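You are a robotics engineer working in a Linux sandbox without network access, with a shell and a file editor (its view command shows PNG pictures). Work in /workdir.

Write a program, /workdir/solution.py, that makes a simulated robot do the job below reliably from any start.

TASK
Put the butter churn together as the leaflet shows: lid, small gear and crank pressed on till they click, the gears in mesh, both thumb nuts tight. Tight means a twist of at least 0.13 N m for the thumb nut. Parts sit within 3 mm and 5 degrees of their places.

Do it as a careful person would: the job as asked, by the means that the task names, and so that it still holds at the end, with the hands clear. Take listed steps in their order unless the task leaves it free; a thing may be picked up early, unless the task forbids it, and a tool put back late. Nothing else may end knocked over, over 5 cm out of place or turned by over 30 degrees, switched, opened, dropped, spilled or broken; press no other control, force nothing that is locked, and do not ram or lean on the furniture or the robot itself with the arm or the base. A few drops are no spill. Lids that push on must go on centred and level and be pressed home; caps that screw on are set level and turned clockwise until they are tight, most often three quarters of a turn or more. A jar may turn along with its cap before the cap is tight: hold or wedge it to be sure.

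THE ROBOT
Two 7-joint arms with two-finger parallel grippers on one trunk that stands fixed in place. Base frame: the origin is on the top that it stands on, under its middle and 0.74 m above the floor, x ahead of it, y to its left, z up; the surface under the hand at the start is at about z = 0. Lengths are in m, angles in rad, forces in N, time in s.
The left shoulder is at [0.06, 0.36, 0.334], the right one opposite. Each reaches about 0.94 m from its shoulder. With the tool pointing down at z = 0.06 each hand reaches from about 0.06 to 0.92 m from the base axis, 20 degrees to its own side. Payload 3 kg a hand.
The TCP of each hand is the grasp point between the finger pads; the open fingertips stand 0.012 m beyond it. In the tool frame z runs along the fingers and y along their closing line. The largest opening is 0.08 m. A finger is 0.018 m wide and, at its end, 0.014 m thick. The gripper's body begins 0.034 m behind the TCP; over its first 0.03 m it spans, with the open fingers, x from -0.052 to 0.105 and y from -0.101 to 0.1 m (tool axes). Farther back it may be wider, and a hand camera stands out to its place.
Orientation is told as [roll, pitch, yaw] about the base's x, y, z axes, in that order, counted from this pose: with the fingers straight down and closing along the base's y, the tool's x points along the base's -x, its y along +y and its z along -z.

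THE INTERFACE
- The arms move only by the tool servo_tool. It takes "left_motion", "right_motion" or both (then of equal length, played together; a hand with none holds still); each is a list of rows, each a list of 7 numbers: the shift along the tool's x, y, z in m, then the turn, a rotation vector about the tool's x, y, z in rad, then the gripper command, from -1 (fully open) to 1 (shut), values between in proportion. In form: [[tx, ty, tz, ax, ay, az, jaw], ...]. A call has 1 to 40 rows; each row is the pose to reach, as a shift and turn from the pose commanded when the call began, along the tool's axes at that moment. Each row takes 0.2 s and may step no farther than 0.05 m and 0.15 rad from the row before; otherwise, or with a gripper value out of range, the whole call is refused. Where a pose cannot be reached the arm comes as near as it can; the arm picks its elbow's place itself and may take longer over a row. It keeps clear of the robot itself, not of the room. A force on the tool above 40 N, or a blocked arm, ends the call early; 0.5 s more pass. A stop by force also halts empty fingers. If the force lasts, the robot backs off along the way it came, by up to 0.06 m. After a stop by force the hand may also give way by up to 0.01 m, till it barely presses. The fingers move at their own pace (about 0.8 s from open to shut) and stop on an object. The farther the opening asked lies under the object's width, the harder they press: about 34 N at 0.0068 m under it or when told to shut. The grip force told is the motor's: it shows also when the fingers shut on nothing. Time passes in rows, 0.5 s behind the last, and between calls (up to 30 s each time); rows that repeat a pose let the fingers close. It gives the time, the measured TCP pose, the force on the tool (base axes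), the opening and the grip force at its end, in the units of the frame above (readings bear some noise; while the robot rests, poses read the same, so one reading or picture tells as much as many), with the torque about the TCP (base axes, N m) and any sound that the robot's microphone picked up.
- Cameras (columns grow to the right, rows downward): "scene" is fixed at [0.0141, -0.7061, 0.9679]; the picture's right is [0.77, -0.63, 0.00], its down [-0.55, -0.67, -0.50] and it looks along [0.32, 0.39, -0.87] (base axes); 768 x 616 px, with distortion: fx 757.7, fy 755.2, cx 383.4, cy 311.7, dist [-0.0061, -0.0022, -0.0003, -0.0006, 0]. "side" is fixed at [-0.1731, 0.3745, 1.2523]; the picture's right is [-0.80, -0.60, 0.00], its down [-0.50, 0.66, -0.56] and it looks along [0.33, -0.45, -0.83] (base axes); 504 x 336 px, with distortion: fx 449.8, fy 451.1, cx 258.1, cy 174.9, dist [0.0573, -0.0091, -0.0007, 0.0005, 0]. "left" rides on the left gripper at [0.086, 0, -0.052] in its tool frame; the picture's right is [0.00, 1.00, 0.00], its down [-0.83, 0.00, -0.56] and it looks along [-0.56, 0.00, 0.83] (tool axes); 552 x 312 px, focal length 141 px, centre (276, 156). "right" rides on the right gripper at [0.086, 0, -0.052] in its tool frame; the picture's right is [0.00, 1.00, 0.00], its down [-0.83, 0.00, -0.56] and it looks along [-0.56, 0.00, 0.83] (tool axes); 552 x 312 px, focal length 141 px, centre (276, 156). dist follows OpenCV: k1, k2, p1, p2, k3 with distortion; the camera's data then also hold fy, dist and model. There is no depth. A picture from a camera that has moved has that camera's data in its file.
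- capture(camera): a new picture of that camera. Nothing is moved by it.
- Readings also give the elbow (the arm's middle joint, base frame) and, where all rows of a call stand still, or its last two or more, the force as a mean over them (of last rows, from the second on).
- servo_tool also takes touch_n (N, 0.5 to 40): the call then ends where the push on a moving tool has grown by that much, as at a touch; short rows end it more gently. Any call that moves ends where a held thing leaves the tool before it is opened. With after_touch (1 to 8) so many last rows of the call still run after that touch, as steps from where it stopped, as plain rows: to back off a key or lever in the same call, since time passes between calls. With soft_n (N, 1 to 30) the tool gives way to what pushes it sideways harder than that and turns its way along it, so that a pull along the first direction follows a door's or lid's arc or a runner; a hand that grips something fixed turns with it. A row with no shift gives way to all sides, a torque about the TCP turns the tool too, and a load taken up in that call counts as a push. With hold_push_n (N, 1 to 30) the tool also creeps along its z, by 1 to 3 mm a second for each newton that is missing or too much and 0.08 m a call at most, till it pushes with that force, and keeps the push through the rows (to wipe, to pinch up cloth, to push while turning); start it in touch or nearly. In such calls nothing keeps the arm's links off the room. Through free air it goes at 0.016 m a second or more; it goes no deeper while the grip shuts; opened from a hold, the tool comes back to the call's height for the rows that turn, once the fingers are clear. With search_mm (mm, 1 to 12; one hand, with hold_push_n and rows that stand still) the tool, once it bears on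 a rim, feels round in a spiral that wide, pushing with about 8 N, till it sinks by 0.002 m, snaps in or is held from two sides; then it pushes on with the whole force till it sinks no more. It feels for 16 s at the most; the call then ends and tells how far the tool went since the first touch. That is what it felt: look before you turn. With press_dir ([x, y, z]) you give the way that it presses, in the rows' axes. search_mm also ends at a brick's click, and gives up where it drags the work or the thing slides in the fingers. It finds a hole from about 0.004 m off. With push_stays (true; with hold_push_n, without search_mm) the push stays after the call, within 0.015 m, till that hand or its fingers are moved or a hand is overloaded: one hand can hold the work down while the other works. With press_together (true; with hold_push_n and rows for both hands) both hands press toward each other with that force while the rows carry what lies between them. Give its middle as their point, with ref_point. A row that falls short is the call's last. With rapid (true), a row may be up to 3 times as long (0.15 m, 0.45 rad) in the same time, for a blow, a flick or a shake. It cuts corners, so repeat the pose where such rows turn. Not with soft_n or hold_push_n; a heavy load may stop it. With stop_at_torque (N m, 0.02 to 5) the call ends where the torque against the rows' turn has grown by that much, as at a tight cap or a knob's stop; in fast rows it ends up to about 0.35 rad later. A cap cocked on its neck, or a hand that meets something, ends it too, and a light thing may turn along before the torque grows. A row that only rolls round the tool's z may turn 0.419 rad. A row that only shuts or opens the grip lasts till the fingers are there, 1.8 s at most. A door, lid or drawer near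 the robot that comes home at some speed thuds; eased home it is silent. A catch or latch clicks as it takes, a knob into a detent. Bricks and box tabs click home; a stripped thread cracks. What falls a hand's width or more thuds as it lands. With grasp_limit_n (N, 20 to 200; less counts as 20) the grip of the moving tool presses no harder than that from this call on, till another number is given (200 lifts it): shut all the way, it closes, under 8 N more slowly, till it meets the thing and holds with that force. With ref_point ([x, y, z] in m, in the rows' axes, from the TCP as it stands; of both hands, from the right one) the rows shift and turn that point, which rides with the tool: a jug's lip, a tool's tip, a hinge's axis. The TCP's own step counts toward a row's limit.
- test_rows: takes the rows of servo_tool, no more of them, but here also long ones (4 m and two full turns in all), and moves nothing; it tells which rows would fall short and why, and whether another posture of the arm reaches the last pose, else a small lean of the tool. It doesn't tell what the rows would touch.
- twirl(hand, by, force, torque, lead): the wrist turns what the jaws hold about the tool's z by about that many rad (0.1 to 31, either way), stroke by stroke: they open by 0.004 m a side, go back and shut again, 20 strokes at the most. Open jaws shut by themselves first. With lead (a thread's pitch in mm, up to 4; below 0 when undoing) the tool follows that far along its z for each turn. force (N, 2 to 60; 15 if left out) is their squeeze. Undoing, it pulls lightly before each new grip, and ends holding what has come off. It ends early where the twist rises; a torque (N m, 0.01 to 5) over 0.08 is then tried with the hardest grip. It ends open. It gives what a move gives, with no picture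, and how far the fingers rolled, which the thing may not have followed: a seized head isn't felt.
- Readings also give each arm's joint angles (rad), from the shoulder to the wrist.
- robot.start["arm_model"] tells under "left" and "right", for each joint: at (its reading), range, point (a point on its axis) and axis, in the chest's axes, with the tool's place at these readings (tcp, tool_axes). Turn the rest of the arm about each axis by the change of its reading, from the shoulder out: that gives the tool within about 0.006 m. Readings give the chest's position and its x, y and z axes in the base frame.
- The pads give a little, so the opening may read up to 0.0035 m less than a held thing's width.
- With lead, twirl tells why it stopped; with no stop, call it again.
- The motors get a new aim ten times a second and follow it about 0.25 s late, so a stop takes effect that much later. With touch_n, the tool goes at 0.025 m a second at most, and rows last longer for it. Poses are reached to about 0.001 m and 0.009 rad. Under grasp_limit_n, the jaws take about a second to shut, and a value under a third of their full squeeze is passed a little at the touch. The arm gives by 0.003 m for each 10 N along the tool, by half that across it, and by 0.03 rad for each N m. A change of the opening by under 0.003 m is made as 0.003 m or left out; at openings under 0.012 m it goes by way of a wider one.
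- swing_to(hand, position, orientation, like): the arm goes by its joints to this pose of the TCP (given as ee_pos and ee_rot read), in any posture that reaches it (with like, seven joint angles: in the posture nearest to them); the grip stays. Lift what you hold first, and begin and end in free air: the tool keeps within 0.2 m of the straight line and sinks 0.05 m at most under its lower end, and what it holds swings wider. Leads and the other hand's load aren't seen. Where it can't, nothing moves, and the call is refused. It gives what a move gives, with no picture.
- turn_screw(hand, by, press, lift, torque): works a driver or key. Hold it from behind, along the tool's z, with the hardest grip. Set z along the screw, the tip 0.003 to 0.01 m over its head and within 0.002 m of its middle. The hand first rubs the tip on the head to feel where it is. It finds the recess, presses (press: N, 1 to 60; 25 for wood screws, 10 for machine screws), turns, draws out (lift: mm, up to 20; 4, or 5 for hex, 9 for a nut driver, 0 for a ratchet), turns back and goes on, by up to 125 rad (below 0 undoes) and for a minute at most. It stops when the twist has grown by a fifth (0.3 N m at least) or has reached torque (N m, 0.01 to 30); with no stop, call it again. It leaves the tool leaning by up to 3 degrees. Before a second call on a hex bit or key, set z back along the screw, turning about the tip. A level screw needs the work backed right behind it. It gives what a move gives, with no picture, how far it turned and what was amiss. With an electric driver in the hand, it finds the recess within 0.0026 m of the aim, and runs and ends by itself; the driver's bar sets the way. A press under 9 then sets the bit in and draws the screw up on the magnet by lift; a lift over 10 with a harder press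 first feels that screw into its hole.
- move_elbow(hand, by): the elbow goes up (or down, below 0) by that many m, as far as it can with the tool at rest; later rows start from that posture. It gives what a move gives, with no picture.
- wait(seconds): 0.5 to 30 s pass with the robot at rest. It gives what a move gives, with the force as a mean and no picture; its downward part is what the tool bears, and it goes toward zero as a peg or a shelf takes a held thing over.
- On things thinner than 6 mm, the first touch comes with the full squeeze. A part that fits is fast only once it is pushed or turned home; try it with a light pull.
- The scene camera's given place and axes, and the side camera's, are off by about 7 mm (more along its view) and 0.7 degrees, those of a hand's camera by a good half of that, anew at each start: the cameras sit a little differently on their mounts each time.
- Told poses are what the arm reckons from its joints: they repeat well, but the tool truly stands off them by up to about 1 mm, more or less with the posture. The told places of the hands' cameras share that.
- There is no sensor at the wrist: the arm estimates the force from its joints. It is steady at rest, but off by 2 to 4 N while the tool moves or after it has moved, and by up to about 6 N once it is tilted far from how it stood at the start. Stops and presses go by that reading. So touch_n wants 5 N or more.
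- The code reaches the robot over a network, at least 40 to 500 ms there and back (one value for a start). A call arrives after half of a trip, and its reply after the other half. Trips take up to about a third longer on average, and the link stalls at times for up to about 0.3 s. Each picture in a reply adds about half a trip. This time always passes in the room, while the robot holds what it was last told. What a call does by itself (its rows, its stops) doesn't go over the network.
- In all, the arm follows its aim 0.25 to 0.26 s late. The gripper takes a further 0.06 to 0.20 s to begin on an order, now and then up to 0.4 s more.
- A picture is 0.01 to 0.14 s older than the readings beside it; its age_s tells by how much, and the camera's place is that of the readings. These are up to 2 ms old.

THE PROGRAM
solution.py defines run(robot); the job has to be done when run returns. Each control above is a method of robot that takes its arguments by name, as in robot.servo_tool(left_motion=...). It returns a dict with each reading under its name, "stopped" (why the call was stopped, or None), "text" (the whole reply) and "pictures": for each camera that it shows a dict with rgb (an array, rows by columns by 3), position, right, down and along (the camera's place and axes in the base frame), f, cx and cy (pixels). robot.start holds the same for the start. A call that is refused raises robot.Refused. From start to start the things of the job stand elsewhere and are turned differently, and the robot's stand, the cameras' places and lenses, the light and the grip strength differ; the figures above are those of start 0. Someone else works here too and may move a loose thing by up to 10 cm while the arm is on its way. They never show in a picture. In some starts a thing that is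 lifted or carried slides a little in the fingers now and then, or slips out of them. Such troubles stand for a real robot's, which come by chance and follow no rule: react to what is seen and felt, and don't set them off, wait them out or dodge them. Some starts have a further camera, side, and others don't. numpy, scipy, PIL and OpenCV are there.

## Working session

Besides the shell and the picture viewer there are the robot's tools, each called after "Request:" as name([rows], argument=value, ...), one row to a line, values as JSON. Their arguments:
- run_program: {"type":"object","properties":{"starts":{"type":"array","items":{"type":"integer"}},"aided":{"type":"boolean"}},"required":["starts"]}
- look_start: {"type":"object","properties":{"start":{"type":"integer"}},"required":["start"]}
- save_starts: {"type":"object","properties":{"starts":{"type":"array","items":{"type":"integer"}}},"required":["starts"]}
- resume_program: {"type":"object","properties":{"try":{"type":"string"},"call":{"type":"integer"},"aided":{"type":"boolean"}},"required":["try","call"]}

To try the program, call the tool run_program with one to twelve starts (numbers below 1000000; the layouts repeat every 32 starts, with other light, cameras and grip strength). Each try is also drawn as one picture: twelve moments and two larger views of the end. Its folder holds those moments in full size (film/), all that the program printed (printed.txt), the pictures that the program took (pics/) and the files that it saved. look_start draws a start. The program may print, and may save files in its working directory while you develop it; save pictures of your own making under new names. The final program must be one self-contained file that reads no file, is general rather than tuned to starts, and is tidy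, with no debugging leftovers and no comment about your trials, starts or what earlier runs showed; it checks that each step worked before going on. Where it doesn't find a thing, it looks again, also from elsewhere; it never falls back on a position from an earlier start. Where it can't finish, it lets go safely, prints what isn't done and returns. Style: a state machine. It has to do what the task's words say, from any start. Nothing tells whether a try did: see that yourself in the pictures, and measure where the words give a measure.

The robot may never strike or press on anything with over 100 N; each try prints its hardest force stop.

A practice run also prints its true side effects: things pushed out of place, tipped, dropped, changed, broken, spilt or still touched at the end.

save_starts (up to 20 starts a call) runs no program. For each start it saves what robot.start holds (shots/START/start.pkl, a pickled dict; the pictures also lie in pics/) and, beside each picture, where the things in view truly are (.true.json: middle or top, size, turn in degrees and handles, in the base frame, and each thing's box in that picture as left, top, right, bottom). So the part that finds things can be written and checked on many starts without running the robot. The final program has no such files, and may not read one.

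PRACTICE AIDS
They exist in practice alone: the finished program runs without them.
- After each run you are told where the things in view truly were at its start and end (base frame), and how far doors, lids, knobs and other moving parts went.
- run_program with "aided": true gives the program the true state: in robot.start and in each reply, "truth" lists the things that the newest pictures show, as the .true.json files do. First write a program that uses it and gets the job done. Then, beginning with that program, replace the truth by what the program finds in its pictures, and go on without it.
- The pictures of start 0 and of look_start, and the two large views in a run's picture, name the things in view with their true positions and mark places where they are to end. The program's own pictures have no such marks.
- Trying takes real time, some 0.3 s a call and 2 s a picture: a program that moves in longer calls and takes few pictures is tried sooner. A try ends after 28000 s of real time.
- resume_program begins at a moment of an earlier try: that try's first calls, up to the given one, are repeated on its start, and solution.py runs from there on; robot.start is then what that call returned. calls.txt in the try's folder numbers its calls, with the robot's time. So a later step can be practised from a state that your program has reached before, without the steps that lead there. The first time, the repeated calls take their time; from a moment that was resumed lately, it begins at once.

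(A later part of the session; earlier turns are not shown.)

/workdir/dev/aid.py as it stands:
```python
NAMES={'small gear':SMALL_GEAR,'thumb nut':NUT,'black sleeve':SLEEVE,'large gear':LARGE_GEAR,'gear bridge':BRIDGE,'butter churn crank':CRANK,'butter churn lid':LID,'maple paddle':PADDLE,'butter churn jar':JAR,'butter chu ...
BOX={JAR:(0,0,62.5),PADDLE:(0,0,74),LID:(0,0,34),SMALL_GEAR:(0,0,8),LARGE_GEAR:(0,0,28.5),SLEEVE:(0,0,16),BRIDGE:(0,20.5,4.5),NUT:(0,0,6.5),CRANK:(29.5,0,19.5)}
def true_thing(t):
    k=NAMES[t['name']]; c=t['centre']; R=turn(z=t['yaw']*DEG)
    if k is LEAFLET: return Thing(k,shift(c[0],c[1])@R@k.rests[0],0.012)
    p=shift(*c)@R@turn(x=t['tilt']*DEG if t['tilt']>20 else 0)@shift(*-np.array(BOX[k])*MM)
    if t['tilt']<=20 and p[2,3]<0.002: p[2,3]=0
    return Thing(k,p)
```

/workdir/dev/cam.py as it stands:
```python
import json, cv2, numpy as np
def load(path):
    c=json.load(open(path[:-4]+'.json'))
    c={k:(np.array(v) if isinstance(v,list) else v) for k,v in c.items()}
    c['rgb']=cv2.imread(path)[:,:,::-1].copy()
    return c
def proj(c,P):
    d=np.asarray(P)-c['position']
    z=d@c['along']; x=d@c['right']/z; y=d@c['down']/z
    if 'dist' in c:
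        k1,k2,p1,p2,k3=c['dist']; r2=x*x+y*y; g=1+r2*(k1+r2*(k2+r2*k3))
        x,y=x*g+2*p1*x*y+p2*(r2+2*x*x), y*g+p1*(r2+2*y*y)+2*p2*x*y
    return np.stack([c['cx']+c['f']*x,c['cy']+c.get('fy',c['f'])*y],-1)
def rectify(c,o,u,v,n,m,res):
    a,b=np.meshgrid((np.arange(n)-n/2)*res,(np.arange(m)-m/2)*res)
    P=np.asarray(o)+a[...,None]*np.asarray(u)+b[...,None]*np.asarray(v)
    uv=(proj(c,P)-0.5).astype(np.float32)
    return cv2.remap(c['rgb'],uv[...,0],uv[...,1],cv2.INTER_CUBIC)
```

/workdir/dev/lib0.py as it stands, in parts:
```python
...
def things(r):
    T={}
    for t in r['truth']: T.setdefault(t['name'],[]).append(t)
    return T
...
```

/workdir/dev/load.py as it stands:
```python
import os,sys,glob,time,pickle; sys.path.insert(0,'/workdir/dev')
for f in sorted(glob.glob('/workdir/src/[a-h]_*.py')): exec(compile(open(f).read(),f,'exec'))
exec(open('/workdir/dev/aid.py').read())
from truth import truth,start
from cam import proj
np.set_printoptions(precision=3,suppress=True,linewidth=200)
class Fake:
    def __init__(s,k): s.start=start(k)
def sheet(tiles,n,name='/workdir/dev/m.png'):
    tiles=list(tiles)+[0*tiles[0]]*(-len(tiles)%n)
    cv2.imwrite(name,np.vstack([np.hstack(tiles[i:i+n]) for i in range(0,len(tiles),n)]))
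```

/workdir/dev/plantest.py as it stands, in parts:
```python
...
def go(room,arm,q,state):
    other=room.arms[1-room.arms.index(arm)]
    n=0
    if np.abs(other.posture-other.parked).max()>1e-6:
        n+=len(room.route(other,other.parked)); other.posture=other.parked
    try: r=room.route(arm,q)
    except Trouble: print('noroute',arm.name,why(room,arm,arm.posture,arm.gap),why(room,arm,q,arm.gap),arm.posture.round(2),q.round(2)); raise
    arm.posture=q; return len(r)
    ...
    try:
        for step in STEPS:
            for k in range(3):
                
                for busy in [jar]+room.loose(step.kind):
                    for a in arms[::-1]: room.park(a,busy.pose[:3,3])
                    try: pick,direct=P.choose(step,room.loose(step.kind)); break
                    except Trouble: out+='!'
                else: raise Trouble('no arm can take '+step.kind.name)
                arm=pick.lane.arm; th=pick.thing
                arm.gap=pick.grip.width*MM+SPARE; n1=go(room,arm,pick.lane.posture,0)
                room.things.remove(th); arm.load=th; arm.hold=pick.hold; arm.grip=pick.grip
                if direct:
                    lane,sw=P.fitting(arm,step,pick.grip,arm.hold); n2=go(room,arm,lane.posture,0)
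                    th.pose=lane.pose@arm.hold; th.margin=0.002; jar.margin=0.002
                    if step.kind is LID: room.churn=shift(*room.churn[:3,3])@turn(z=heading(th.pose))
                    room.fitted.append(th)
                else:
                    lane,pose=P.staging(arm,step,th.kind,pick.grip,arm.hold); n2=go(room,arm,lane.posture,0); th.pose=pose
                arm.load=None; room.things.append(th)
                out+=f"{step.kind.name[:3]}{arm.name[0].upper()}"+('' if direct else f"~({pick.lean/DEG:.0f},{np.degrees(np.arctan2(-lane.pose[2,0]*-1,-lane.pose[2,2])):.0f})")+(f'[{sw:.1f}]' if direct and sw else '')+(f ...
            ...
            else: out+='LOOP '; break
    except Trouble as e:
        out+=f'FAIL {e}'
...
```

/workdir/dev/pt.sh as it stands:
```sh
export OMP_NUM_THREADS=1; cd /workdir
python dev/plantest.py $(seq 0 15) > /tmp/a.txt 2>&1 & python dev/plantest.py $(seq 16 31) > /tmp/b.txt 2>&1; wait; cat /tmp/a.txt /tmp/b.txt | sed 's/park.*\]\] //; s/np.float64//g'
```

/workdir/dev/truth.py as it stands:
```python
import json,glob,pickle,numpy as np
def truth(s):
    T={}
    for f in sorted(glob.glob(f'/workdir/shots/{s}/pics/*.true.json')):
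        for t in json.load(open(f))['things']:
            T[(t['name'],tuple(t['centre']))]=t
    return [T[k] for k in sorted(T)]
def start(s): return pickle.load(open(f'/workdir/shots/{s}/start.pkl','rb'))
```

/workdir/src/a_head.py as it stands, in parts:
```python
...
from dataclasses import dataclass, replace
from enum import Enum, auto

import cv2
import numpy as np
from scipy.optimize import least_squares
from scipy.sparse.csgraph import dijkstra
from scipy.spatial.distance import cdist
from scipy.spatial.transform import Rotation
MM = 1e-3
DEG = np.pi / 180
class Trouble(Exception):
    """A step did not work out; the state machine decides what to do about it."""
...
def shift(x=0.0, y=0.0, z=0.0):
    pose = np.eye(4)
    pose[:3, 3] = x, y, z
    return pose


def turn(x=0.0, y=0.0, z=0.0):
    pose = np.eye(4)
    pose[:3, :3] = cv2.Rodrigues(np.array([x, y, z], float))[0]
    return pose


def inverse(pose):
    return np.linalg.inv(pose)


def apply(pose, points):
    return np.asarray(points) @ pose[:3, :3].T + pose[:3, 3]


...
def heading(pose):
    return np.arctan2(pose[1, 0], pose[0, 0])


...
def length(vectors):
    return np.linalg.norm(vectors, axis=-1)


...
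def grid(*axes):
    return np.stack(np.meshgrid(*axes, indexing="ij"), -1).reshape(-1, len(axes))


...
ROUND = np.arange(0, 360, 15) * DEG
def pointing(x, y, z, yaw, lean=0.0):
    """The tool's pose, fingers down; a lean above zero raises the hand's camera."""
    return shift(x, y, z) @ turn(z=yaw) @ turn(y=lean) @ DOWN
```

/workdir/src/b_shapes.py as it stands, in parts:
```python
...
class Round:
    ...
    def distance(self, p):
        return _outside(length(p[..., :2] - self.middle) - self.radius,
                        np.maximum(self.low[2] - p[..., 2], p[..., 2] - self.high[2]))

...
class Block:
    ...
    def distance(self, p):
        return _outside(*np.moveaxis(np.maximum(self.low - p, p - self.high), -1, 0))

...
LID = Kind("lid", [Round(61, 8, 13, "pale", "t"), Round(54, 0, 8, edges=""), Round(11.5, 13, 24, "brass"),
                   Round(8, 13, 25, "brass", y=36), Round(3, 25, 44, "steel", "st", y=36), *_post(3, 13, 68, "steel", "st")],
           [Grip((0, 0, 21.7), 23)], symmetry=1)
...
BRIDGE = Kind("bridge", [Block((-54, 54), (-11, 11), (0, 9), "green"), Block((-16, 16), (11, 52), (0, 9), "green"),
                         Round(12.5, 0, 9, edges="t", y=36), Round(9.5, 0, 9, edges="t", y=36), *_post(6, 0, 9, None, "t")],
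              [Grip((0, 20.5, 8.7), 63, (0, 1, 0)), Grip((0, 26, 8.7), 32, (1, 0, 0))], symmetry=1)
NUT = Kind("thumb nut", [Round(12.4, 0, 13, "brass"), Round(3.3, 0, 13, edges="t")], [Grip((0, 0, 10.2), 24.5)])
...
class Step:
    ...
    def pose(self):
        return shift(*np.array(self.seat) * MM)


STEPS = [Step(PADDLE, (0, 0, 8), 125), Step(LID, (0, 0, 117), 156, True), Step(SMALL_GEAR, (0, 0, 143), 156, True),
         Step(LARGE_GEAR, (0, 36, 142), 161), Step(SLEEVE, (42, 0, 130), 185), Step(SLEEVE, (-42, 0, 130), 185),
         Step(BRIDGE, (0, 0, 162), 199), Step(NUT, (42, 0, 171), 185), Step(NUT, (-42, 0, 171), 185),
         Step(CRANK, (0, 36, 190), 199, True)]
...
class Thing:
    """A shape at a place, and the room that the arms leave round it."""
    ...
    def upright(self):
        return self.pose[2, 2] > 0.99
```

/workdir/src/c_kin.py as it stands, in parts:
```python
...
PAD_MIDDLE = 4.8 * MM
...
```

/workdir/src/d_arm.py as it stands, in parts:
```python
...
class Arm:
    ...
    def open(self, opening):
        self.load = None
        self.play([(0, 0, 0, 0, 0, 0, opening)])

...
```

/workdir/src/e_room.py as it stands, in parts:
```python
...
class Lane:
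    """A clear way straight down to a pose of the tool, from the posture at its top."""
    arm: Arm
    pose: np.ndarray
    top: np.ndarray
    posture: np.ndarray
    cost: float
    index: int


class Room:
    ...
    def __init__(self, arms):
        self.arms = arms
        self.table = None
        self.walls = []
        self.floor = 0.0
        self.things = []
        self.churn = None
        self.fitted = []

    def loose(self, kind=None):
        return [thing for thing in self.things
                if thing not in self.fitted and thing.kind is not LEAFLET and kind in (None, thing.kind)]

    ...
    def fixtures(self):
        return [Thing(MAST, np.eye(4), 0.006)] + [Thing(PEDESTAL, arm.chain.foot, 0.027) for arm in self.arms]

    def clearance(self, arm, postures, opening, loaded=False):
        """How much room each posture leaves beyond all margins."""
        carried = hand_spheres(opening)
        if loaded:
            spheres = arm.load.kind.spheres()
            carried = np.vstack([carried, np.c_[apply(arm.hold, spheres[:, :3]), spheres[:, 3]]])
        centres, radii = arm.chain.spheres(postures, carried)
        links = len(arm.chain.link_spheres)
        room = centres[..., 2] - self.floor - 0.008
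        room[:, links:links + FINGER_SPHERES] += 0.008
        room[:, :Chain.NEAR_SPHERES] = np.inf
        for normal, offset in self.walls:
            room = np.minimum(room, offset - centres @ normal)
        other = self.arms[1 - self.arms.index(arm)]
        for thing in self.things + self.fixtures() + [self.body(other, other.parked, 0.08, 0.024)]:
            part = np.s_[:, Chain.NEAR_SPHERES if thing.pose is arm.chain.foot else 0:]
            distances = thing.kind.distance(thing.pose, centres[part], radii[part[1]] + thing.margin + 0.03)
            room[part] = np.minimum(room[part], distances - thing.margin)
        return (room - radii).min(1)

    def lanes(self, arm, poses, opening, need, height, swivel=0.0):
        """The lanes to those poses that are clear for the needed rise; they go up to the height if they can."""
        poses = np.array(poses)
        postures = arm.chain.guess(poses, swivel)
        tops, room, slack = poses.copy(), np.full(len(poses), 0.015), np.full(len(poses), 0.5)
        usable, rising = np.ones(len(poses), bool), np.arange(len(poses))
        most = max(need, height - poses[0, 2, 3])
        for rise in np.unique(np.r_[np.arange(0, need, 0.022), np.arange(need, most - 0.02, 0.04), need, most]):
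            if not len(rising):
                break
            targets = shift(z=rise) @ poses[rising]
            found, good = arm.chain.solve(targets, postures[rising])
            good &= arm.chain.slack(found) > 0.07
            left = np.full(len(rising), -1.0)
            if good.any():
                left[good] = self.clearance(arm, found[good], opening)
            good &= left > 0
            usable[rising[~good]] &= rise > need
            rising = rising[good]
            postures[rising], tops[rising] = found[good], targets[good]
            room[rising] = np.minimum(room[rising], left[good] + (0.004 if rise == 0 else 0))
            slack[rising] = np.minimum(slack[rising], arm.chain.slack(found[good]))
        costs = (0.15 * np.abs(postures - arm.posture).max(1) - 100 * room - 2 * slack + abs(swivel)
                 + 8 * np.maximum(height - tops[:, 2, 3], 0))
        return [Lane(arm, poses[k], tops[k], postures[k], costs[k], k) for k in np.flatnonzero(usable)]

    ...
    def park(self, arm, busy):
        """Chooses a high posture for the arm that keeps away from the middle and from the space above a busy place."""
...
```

```bash
cd /workdir && export OMP_NUM_THREADS=1 && cat > src/f_plan.py <<'E'


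# ---------------------------------------------------------------- choosing grasps

SPARE = 12 * MM
HOVER = 0.055
LOOK_RISE = 0.016
TRAVEL_HEIGHT = 0.25


@dataclass
class Pick:
    """A way to take a thing; if it is direct, the thing goes straight to its place, else it is set down again."""
    thing: Thing
    grip: Grip
    lane: Lane
    direct: bool = False

    @property
    def hold(self):
        return inverse(self.lane.pose) @ self.thing.pose


def grasp_pose(thing, grip, yaw, lean):
    """The tool's pose for a grip; a leaning hand stands higher, so that its fingertips go no lower."""
    x, y, z = apply(thing.pose, np.array(grip.point) * MM)
    z = max(z, 9 * MM) + (7.2 * np.cos(lean) + 9.6 * abs(np.sin(lean)) - 7.2) * MM
    return pointing(x, y, z, yaw, lean) @ shift(z=-PAD_MIDDLE)


def grasp_yaws(thing, grip):
    if grip.across is None and abs(thing.pose[2, 2]) > 0.9:
        return ROUND
    line = np.cross(thing.pose[:3, 2], (0, 0, 1)) if grip.across is None else thing.pose[:3, :3] @ grip.across
    return np.arctan2(line[1], line[0]) + np.array([-90, 90]) * DEG if abs(line[2]) < 0.2 else []


def upright_lean(hold):
    """How the hand leans while the thing that it holds stands upright."""
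    return np.arctan2(hold[0, 2], -hold[2, 2])


class Planner:
    """Finds an arm and a grasp that put a part in its place, or else set it down where that can be done."""

    def __init__(self, room):
        self.room = room

    def choose(self, step, things):
        """The best pick for a step. Where room is scarce, the idle arm makes way, and then the margins shrink."""
        for self.room.leeway in (0.0, 3 * MM, 6 * MM):
            for busy in [self.room.fitted[0], *things]:
                for arm in self.room.arms[::-1]:
                    self.room.park(arm, busy.pose[:3, 3])
                pick = self.direct(step, things, self.room.arms) or self.indirect(step, things)
                if pick:
                    return pick
        raise Trouble(f"no arm can take the {step.kind.name}")

    def picks(self, arm, thing, leans, swivel=0.0):
        """The grasps that the arm can take, best first."""
        found = []
        margin, thing.margin = thing.margin, 0.5 * MM
        for grip in thing.kind.grips:
            choices = [(yaw, lean) for yaw in grasp_yaws(thing, grip) for lean in leans]
            if choices:
                poses = [grasp_pose(thing, grip, *choice) for choice in choices]
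                height = TRAVEL_HEIGHT + grip.point[2] * MM / 2
                for lane in self.room.lanes(arm, poses, grip.width * MM + SPARE, HOVER, height, swivel):
                    lane.cost += 2 * abs(choices[lane.index][1])
                    found.append(Pick(thing, grip, lane))
        thing.margin = margin
        return sorted(found, key=lambda pick: pick.lane.cost)

    def direct(self, step, things, arms):
        """The best pick after which a part can go straight to its place."""
        options = []
        for thing, arm in product([thing for thing in things if thing.upright], arms):
            picks = [pick for pick in self.picks(arm, thing, [0.0]) if pick.grip.fits]
            for pick in picks[:1] if picks and picks[0].grip.across is None else picks:
                lane = self.fitting(arm, step, pick.grip, pick.hold)
                if lane:
                    options.append((pick.lane.cost + lane.cost, replace(pick, direct=True)))
        return min(options, key=lambda option: option[0])[1] if options else None

    def indirect(self, step, things):
        """The best pick after which a part can be stood up somewhere better."""
        def cost(pick):
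            lean = upright_lean(pick.hold)
            return pick.lane.cost + 12 * max(lean - 55 * DEG, -20 * DEG - lean, 0)

        leans = np.arange(-45, 61, 7.5 if self.room.leeway else 15) * DEG
        for swivel in (0.0, 0.6, -0.6):
            picks = [pick for thing, arm in product(things, self.room.arms) for pick in self.picks(arm, thing, leans, swivel)]
            for pick in sorted(picks, key=cost)[:6]:
                self.room.things.remove(pick.thing)
                staging = self.staging(pick.lane.arm, step, pick.grip, pick.hold)
                self.room.things.append(pick.thing)
                if staging:
                    return pick
        return None

    def seats(self, step):
        """The poses in which the step's part may go on, each with a cost. The lid keeps its posts from the robot."""
        seat = self.room.churn @ step.pose()
        if step.kind is BRIDGE:
            return [(seat, 0.0)]
        if step.kind is not LID:
            return [(seat @ turn(z=angle), 0.0) for angle in ROUND]
        away = min((seat[:2, 3] - thing.pose[:2, 3] for thing in self.room.fixtures()), key=length)
        pin = np.arctan2(away[1], away[0]) - np.pi / 2
        weight = 4.0 if length(away) < 0.3 else 0.5
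        return [(shift(*seat[:3, 3]) @ turn(z=pin + angle), weight * (abs(np.sin(angle)) + (np.cos(angle) < 0) / 4))
                for angle in ROUND]

    def fitting(self, arm, step, grip, hold):
        """The best lane for putting the held part on. A nut needs room for the hand to roll clockwise."""
        seats, costs = zip(*self.seats(step))
        poses = np.array(seats) @ inverse(hold)
        need = (step.entry - step.seat[2]) * MM + LOOK_RISE
        for swivel in (0.0, 0.5, -0.5):
            lanes = self.room.lanes(arm, poses, grip.width * MM + SPARE, need, TRAVEL_HEIGHT + grip.point[2] * MM, swivel)
            rolls = {lane.index: lane.posture[6] for lane in lanes}
            for lane in lanes:
                lane.cost += costs[lane.index]
                if step.kind is NUT:
                    ahead = [rolls.get((lane.index - k) % len(ROUND), np.inf) for k in range(len(ROUND))]
                    lane.sweep = ROUND[np.argmin([abs(b - a) < 1 for a, b in zip(ahead, ahead[1:] + [np.inf])])]
                    lane.cost += 12 / lane.sweep if lane.sweep > 0.7 else np.inf
            best = min(lanes, key=lambda lane: lane.cost, default=None)
            if best and best.cost < np.inf:
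                return best
        return None

    def can_fit(self, arm, step):
        thing = Thing(step.kind, np.eye(4))
        return any(self.fitting(arm, step, grip, inverse(grasp_pose(thing, grip, yaw, 0.0)))
                   for grip in step.kind.grips if grip.fits for yaw in grasp_yaws(thing, grip)[:2])

    def spots(self, arms, needed):
        """Places on the table with that much room round them and within easy reach of the arms, best first."""
        table = self.room.table
        size = table.kind.bounds.high - 0.1
        spots = apply(table.pose, grid(np.arange(-size[0], size[0], 0.02), np.arange(-size[1], size[1], 0.02), [0.0]))
        free = np.full(len(spots), 0.11)
        for thing in self.room.things + self.room.fixtures():
            tall = apply(thing.pose, thing.kind.bounds.high)[2] > 0.05
            free = np.minimum(free, thing.kind.distance(thing.pose, spots + (0, 0, 0.01), 0.2) + (0 if tall else 0.02))
        strain = np.max([np.abs(length(spots - arm.chain.foot[:3, 3]) - 0.52) for arm in arms], 0)
        costs = 0.3 * np.maximum(strain - 0.1, 0) + 2 * np.maximum(strain - 0.2, 0) - free
        costs[(free < needed) | (spots[:, 0] < 0.15)] = np.inf
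        found = []
        while costs.min() < np.inf and len(found) < 8:
            found.append(spots[costs.argmin()])
            costs[length(spots - found[-1]) < 0.07] = np.inf
        return found

    def staging(self, arm, step, grip, hold):
        """A lane for standing the held part up where it can be taken for its step."""
        kind = step.kind
        tips = np.array([0] if -20 * DEG < upright_lean(hold) < 45 * DEG else [0, 10, -10, 20, -20]) * DEG
        needed = min(length(kind.bounds.high - kind.middle) + 0.025, 0.09)
        for fitter in sorted(self.room.arms, key=lambda other: other is not arm):
            for spot in self.spots([arm, fitter], needed) if self.can_fit(fitter, step) else ():
                choices = [(shift(*spot) @ turn(z=yaw) @ shift(*-kind.middle), tip) for yaw in ROUND for tip in tips]
                poses = [stand @ inverse(hold) @ shift(z=PAD_MIDDLE) @ turn(y=tip) @ shift(z=-PAD_MIDDLE)
                         for stand, tip in choices]
                lanes = self.room.lanes(arm, poses, grip.width * MM + SPARE, HOVER, TRAVEL_HEIGHT)
                lanes.sort(key=lambda lane: lane.cost + 6 * abs(choices[lane.index][1]))
                for lane in lanes[:5 if kind.symmetry else 1]:
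                    self.room.things.append(Thing(kind, choices[lane.index][0]))
                    pick = self.direct(step, self.room.things[-1:], [fitter])
                    self.room.things.pop()
                    if pick:
                        return lane
        return None
E
python - <<'E'
s=open('src/a_head.py').read()
s=s.replace("from enum import Enum, auto\n","from enum import Enum, auto\nfrom itertools import product\n").replace("from scipy.sparse.csgraph import dijkstra\n","")
open('src/a_head.py','w').write(s)
s=open('src/e_room.py').read()
s=s.replace("    index: int\n","    index: int\n    sweep: float = 0.0\n")
s=s.replace("        self.fitted = []\n","        self.fitted = []\n        self.leeway = 0.0\n        self.barred = []\n")
s=s.replace("        return (room - radii).min(1)","        return (room - radii + self.leeway * (radii > 0.015)).min(1)")
s=s.replace("""        return [Lane(arm, poses[k]""","""        for lane in self.barred:
            usable &= (lane.arm is not arm) | (np.abs(postures - lane.posture).max(1) > 0.2)
        return [Lane(arm, poses[k]""")
open('src/e_room.py','w').write(s)
s=open('dev/plantest.py').read()
a=s.index("    try:\n        for step in STEPS"); b=s.index("    except Trouble as e")
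s=s[:a]+'''    try:
        for step in STEPS:
            for k in range(6):
                pick=P.choose(step,room.loose(step.kind)); arm=pick.lane.arm; th=pick.thing; direct=pick.direct
                arm.gap=pick.grip.width*MM+SPARE
                try: n1=go(room,arm,pick.lane.posture,0)
                except Trouble: room.barred.append(pick.lane); out+='X '; continue
                room.things.remove(th); arm.load=th; arm.hold=pick.hold; arm.grip=pick.grip
                lane=(P.fitting if direct else P.staging)(arm,step,pick.grip,arm.hold); n2=go(room,arm,lane.posture,0); th.pose=lane.pose@arm.hold
                if direct:
                    th.margin=0.002; jar.margin=0.002
                    if step.kind is LID: room.churn=shift(*room.churn[:3,3])@turn(z=heading(th.pose))
                    room.fitted.append(th)
                else: th.pose=shift(*th.pose[:2,3])@turn(z=heading(th.pose))
                arm.load=None; room.things.append(th); ln=lambda T:f'{np.degrees(np.arctan2(T[2,0],-T[2,2])):.0f}'
                out+=f"{step.kind.name[:3]}{arm.name[0].upper()}"+('' if direct else f"~({ln(pick.lane.pose)},{ln(lane.pose)})")+(f'[{lane.sweep:.1f}]' if lane.sweep else '')+(f'<{n1},{n2}>' if n1+n2>3 else '')+(f'!{room.leeway*1e3:.0f}' if room.leeway else '')+' '
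                if direct: break
            else: out+='LOOP '; break
'''+s[b:]
open('dev/plantest.py','w').write(s)
E
bash dev/pt.sh | cut -c1-330
```

```text
0: padL lidL smaR~(-0,-0) smaL larR~(-0,-0) larL sleL sleL briR~(15,15) briL thuR~(-0,-0) thuL[3.9] thuR~(-0,-0) thuL[3.9] craR~(-30,51) craL  9s
noroute left [((4.8), 'other', 14), ((6.4), 'pedR', 70), ((81.0), 'large gear', 19)] [((10.7), 'mast', 61), ((79.9), 'wall0', 6), ((104.3), 'pedL', 48)] [ 1.33  0.31  0.    1.79 -0.    1.04 -0.19] [ 2.39 -0.49  0.    2.78 -0.66  1.38 -0.7 ]
noroute left [((4.8), 'other', 14), ((6.4), 'pedR', 70), ((81.0), 'large gear', 19)] [((12.3), 'mast', 61), ((128.5), 'pedL', 48), ((138.4), 'wall1', 0)] [ 1.33  0.31  0.    1.79 -0.    1.04 -0.19] [ 2.41 -0.08  0.    2.62 -0.62  1.52 -0.39]
noroute left [((4.8), 'other', 14), ((6.4), 'pedR', 70), ((81.0), 'large gear', 19)] [((40.8), 'mast', 79), ((42.9), 'sleeve', 18), ((54.3), 'pedL', 70)] [ 1.33  0.31  0.    1.79 -0.    1.04 -0.19] [ 2.29 -0.04  0.    2.95 -1.41  0.8  -0.32]
noroute left [((4.8), 'other', 14), ((6.4), 'pedR', 70), ((81.0), 'large gear', 19)] [((45.4), 'mast', 61), ((89.3), 'wall0', 6), ((92.5), 'pedL', 62)] [ 1.33  0.31  0.    1.79 -0.    1.04 -0.19] [ 2.55 -0.46  0.    2.85 -0.9   1.46 -0.66]
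noroute left [((4.8), 'other', 14), ((6.4), 'pedR', 70), ((81.0), 'large gear', 19)] [((57.3), 'pedL', 70), ((59.5), 'mast', 26), ((81.9), 'sleeve', 26)] [ 1.33  0.31  0.    1.79 -0.    1.04 -0.19] [ 2.5  -0.08  0.    2.95 -1.29  1.11 -0.3 ]
noroute left [((4.8), 'other', 14), ((6.4), 'pedR', 70), ((81.0), 'large gear', 19)] [((44.5), 'mast', 79), ((80.4), 'wall1', 7), ((84.8), 'pedL', 17)] [ 1.33  0.31  0.    1.79 -0.    1.04 -0.19] [ 1.8  -0.4   0.6   2.97 -0.73  0.88 -0.75]
1: padR~(-0,-0) padL lidL smaL larL sleR~(15,15)<2,2> sleL X X X X X X LOOP  28s
noroute left [((29.4), 'wall1', 16), ((229.7), 'mast', 7), ((242.9), 'wall0', 70)] [((5.1), 'other', 87), ((12.5), 'lid', 70), ((16.2), 'jar', 70)] [-0.26 -0.33  0.    1.67 -0.    1.8   1.57] [ 1.24  1.27  0.    0.86 -0.98  0.65 -1.66]
2: padL lidL smaL larL sleL sleL briL~(-15,-15) briL thuR[5.2] thuR[5.2] X craL~(45,-36)<3,3> craL  14s
3: padL lidL smaR larL sleL sleR~(-15,-15) sleR briL~(15,15) briL thuL[5.0] thuL~(-15,-15) thuL[5.2] craR~(-15,56) craR  7s
4: padL lidR smaR larL sleL sleL briR thuR[5.2] thuR~(-15,-15) thuR[5.0] craR~(-30,51) craR  3s
5: padL lidL smaR larR sleR sleL~(15,15) sleL briL~(15,15) briL<3,1> thuL[5.0] thuL~(30,30) thuL[5.0]<2,2> craL~(-30,51) craL  5s
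6: padL lidL smaL larL sleL sleR~(-15,-15) sleR briL~(-0,-0)<3,1>!3 briL thuL[5.2]<2,2> thuR~(30,30) thuR[5.0] craR~(45,-36) craL  6s
7: padL lidL smaL<2,2> larL~(-15,-15)<3,1> larL sleL sleL briL~(15,15) briL thuR~(15,15) thuL[5.0] thuR~(30,30) thuL[3.9] craR~(-30,51) craL  8s
8: padL lidL smaR larL sleL sleR briL thuR[3.7] thuR~(-15,-15) thuR[5.2] craR~(-30,51) craR  4s
9: padL lidR smaL larL sleL sleL briL thuR[3.9] thuR~(52,52)!6 thuR[5.2] craR~(-0,61)!3 craR  21s
10: padL lidR~(-0,-0) lidL smaL larL sleL sleL briR~(-15,-15) briL thuR~(-0,-0) thuL[3.9] thuR~(-15,-15) thuL[5.0] craR~(-30,51) craL  8s
11: padL lidR~(-0,-0) lidL smaL larL sleL sleL briL thuR~(-0,-0) thuL[3.9] thuR~(-15,-15) thuL[3.9] craR~(45,-36) craR  7s
12: padL lidL smaL larL sleR FAIL no arm can take the sleeve 7s
13: padL lidR~(-0,-0) lidL smaL larR~(-0,-0) larL sleL sleL~(-15,-15) sleL briR~(-0,-0) briL thuR~(-0,-0) thuL[5.0] thuL~(30,30) thuL[3.9] craR~(-30,51) craR  9s
14: padL lidR smaL~(30,30)<1,3> smaL larL sleL sleL briL~(-15,-15) briL thuR[3.9] thuR~(-15,-15) thuR[5.2] craR~(-30,51) craR  5s
15: padR lidR smaR larR sleL sleR briL thuR[5.2] thuL~(30,30)<2,2> thuL[5.2] FAIL no arm can take the crank 51s
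16: padL lidR smaL larL sleL sleL briL thuR[5.2] thuR~(30,30) thuR[5.2] craR~(-15,56) craR  4s
17: padL lidR smaL larL sleL sleL briL~(-15,-15) briL thuR~(30,30) thuR[5.5] thuR~(30,30) thuR[5.5] craR~(45,-36) craR  4s
18: padL lidR~(-0,-0) lidL smaL larL sleL sleR~(30,30) sleL briL~(-15,-15) briL thuR~(-0,-0) thuL[4.2] thuR~(15,15) thuL[4.2] craR~(45,-36) craL  6s
19: padR lidL smaR larR~(-15,-15) larR sleR~(-15,-15) sleR sleR~(30,30) sleR briL thuL[5.0] thuL~(-15,-15) thuL[5.0] craR~(-30,51) craR  5s
20: padR lidR smaL~(15,15) smaL larL sleL sleR~(-15,-15) sleL briL thuL[5.0] thuR~(-0,-0) thuL[5.0] craR~(-30,51) craR  4s
21: padR~(-0,-0) padL lidL smaL larR~(-0,-0) larL sleL<2,3> sleL briL thuR~(-0,-0) thuL[3.9] thuL~(15,15)<2,2> thuL[4.2] craR~(-0,61)!3 craL  14s
22: padL lidR smaR larL sleL sleR~(-15,-15) sleR briR thuR[5.2] thuR[5.0] craR~(-30,51) craR  3s
23: padL lidR smaR larR sleL sleR briL thuL~(15,15) thuL[5.0]<2,2> thuL~(-15,-15) thuL[5.2] craR~(-30,51) craR  4s
24: padL lidR smaL larL sleL sleL briL thuL[3.9] thuR[5.5] craR~(-15,56) craR  3s
25: padL lidR~(-0,-0) lidL smaL larL sleL sleL briL<2,2> thuR~(30,30) thuL[4.5] thuR~(45,45) thuL[4.5] craR~(-30,51) craL  5s
26: padL lidR~(-0,-0) lidL smaL larL sleL sleR~(-0,-0) sleL briL<2,2> thuL[2.1]<2,2> thuR~(-0,-0) thuL[1.6] craR~(-15,56) craL  7s
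27: padL lidR~(-0,-0) lidL smaL larL sleL sleL briR~(30,30) briL thuL[5.0] thuR~(30,30) thuL[5.0] craR~(-30,51) craL  5s
28: padL~(15,15) padL lidL smaR larR sleL sleL briL~(15,15) briL<3,1> thuL[5.0] thuL[5.2] craR~(-30,41) craR  5s
29: padL lidL smaL larL sleL<2,2> sleR~(-15,-15)<2,2> sleL briL thuL[3.7] thuR~(-0,-0) thuL[3.9] craR~(-30,51) craL  5s
30: padL lidL smaL larL sleL sleL briR~(-0,-0) briL thuR~(-0,-0) thuL[5.0] thuR~(-0,-0) thuL[3.9] craR~(30,-31) craL  6s
31: padL lidL smaL larL sleL sleL briL thuR~(-0,-0) thuL[4.2] thuR~(-0,-0) thuL[4.2] craR~(45,-36) craR  5s
```

```bash
cd /workdir && export OMP_NUM_THREADS=1 && python - <<'E'
import pickle,glob,cv2,numpy as np
T=[]
for f in sorted(glob.glob('runs/*/log.pkl')):
    L=pickle.load(open(f,'rb')); print(f,len(L),[str(l[0]) for l in L][:40])
L=pickle.load(open('runs/004_start0/log.pkl','rb'))
E
```

```text
runs/004_start0/log.pkl 24 ['small', 'small', 'small', 'large', 'large', 'large', 'sleeve', 'sleeve', 'paddle', 'paddle', 'paddle', 'lid', 'lid', 'lid', 'nut', 'nut', 'bridge', 'bridge', 'crank', 'crank', 'crank', 'crank', 'jar', 'jar']
runs/006_start0/log.pkl 42 ['cal', 'cal', 'cal', 'cal', 'cal', 'cal', 'cal', 'cal', 'cal', 'cal', 'cal', 'fing', 'fing', 'fing', 'fing', 'fing', 'cal', 'cal', 'cal', 'cal', 'cal', 'cal', 'cal', 'cal', 'cal', 'cal', 'cal', 'fing', 'fing', 'fing', 'fing', 'fing', 'other', 'otherpose', 'other', 'otherpose', 'other', 'otherpose', 'other', 'otherpose']
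runs/006_start32/log.pkl 42 ['cal', 'cal', 'cal', 'cal', 'cal', 'cal', 'cal', 'cal', 'cal', 'cal', 'cal', 'fing', 'fing', 'fing', 'fing', 'fing', 'cal', 'cal', 'cal', 'cal', 'cal', 'cal', 'cal', 'cal', 'cal', 'cal', 'cal', 'fing', 'fing', 'fing', 'fing', 'fing', 'other', 'otherpose', 'other', 'otherpose', 'other', 'otherpose', 'other', 'otherpose']
runs/007_start28/log.pkl 25 ['fing', 'fing', 'fing', 'fing', 'fing', 'large gear pre', 'large gear held', 'large gear', 'large gear', 'large gear', 'small gear pre', 'small gear held', 'small gear', 'small gear', 'small gear', 'butter churn lid pre', 'butter churn lid held', 'butter churn lid', 'butter churn lid', 'butter churn lid', 'maple paddle pre', 'maple paddle held', 'maple paddle', 'maple paddle', 'maple paddle']
runs/008_start28/log.pkl 9 ['paddle over jar', 'paddle in', 'lid held', 'lid over', 'lid 10', 'lid 30', 'lid on', 'small over', 'small on']
runs/009_start28/log.pkl 8 ['', '', 'large over', 'large on', 'sleeve over', 'sleeve on', 'sleeve over', 'sleeve on']
runs/010_start28/log.pkl 2 ['', '']
runs/011_start28/log.pkl 11 ['', '', 'sleeve over', 'sleeve on', 'bridge held', 'bridge over', 'bridge touch', 'bridge on', 'nut over', 'nut touch', 'twirl']
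runs/012_start28/log.pkl 6 ['', 'nut over', 'nut touch', 'twirl', 'twirl', 'twirl']
runs/013_start28/log.pkl 6 ['', 'nut touch', 'fast', 'slow', 'tight', 'nut on']
runs/014_start28/log.pkl 21 ['', 'turn', 'turn', 'step', 'step', 'step', 'step', 'nut on', 'crank pre', 'crank held', 'crank turned', 'crank down', 'crank stands', 'crank stands', 'crank held', 'crank over', 'crank touch', 'crank push', 'crank push', 'crank push', 'crank on']
runs/016_start28/log.pkl 12 ['', 's', 'step', 'step', 'step', 'step', 'step', 'end', 'end', 'open', 'twirl', 'nut on']
```

```bash
cd /workdir && export OMP_NUM_THREADS=1 && python - <<'E'
exec(open('dev/load.py').read())
sheet([start(s)['pictures']['right']['rgb'][:,:,::-1] for s in (0,1,2,3,5,6,9,12,14,19,22,28)],3)
E
```

```text
(no output)
```

View /workdir/dev/m.png

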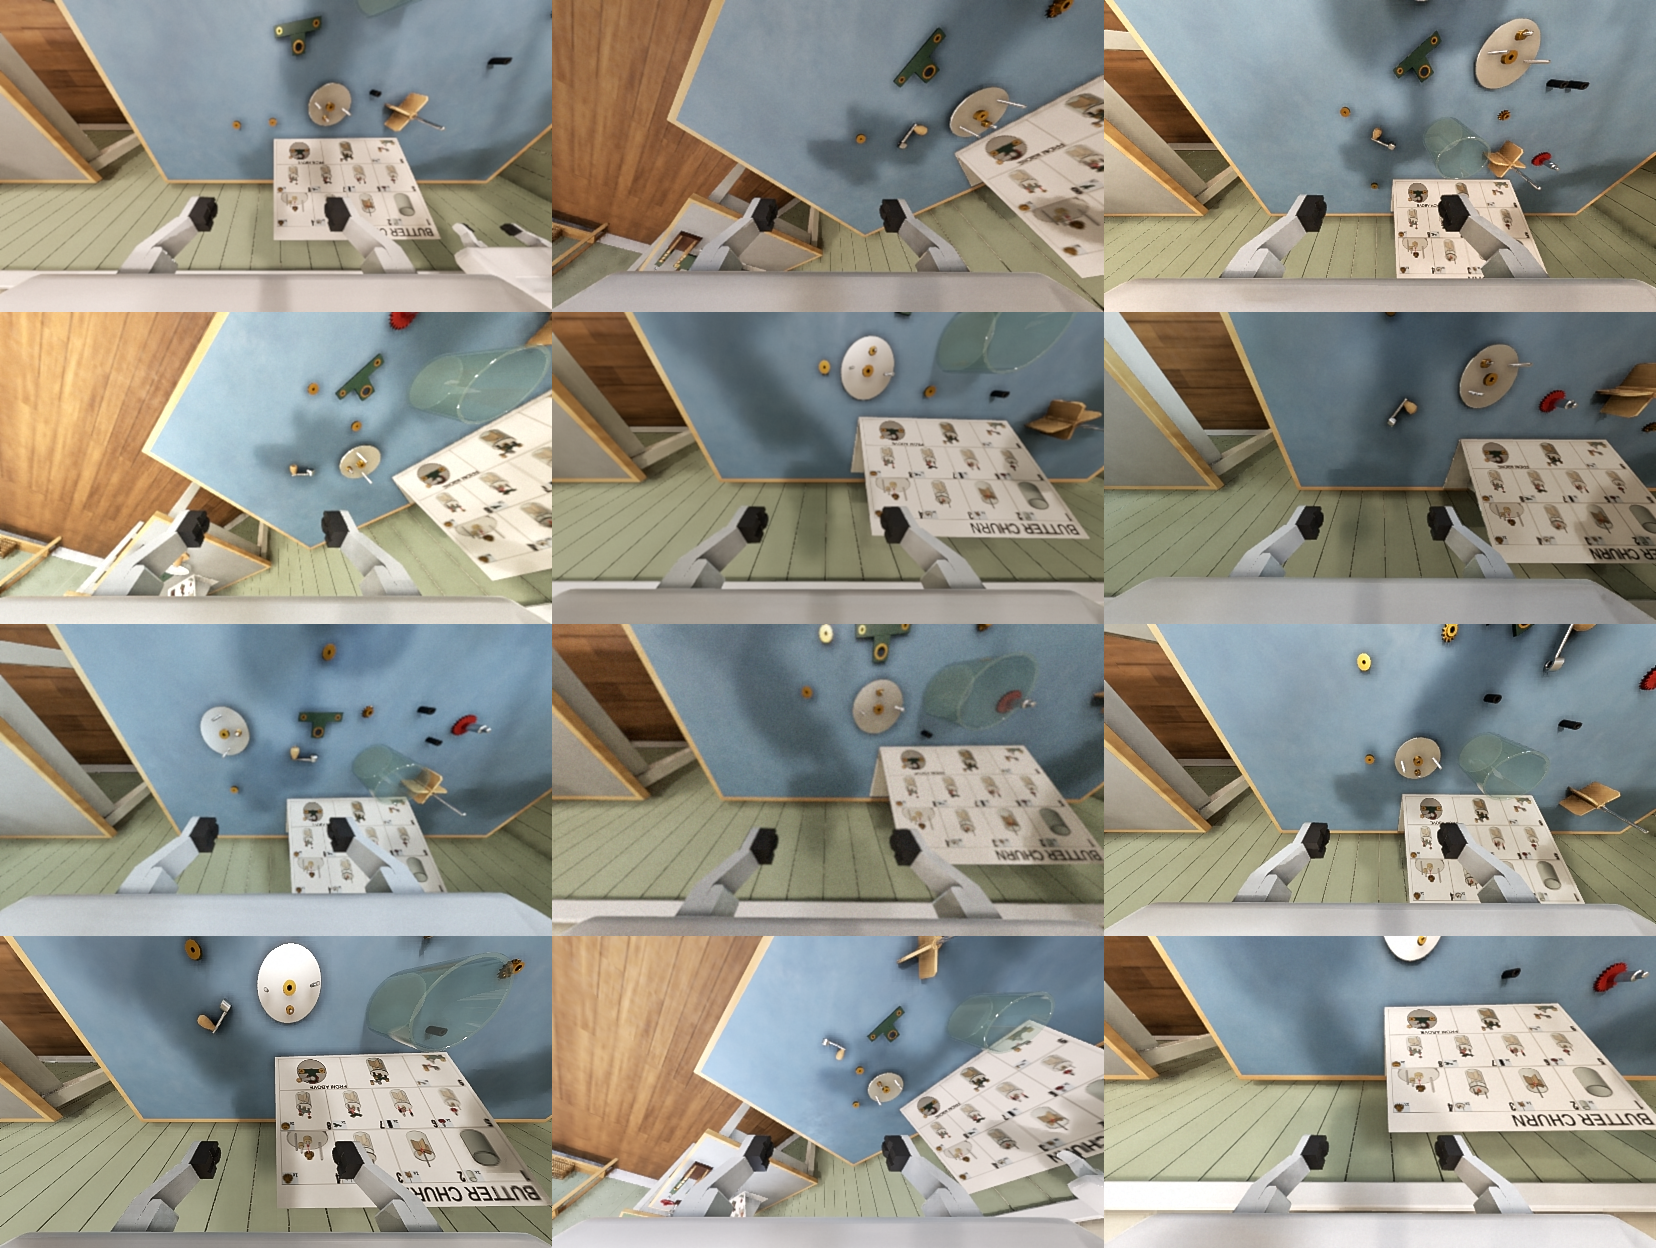

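```bash
cd /workdir && export OMP_NUM_THREADS=1 && python - <<'E'
exec(open('dev/load.py').read())
L=[l for r in ('008','009','011','014') for l in pickle.load(open(f'runs/{r}_start28/log.pkl','rb')) if any(w in l[0] for w in ('over','pre','stands')) and l[1] in('left','right')]
print([l[0] for l in L])
sheet([cv2.resize(l[2]['rgb'][40:260,146:406,::-1],None,fx=1.6,fy=1.6,interpolation=cv2.INTER_CUBIC) for l in L[:12]],4,'dev/m2.png')
E
```

```text
['paddle over jar', 'lid over', 'small over', 'large over', 'sleeve over', 'sleeve over', 'sleeve over', 'bridge over', 'nut over', 'crank pre', 'crank stands', 'crank stands', 'crank over']
```

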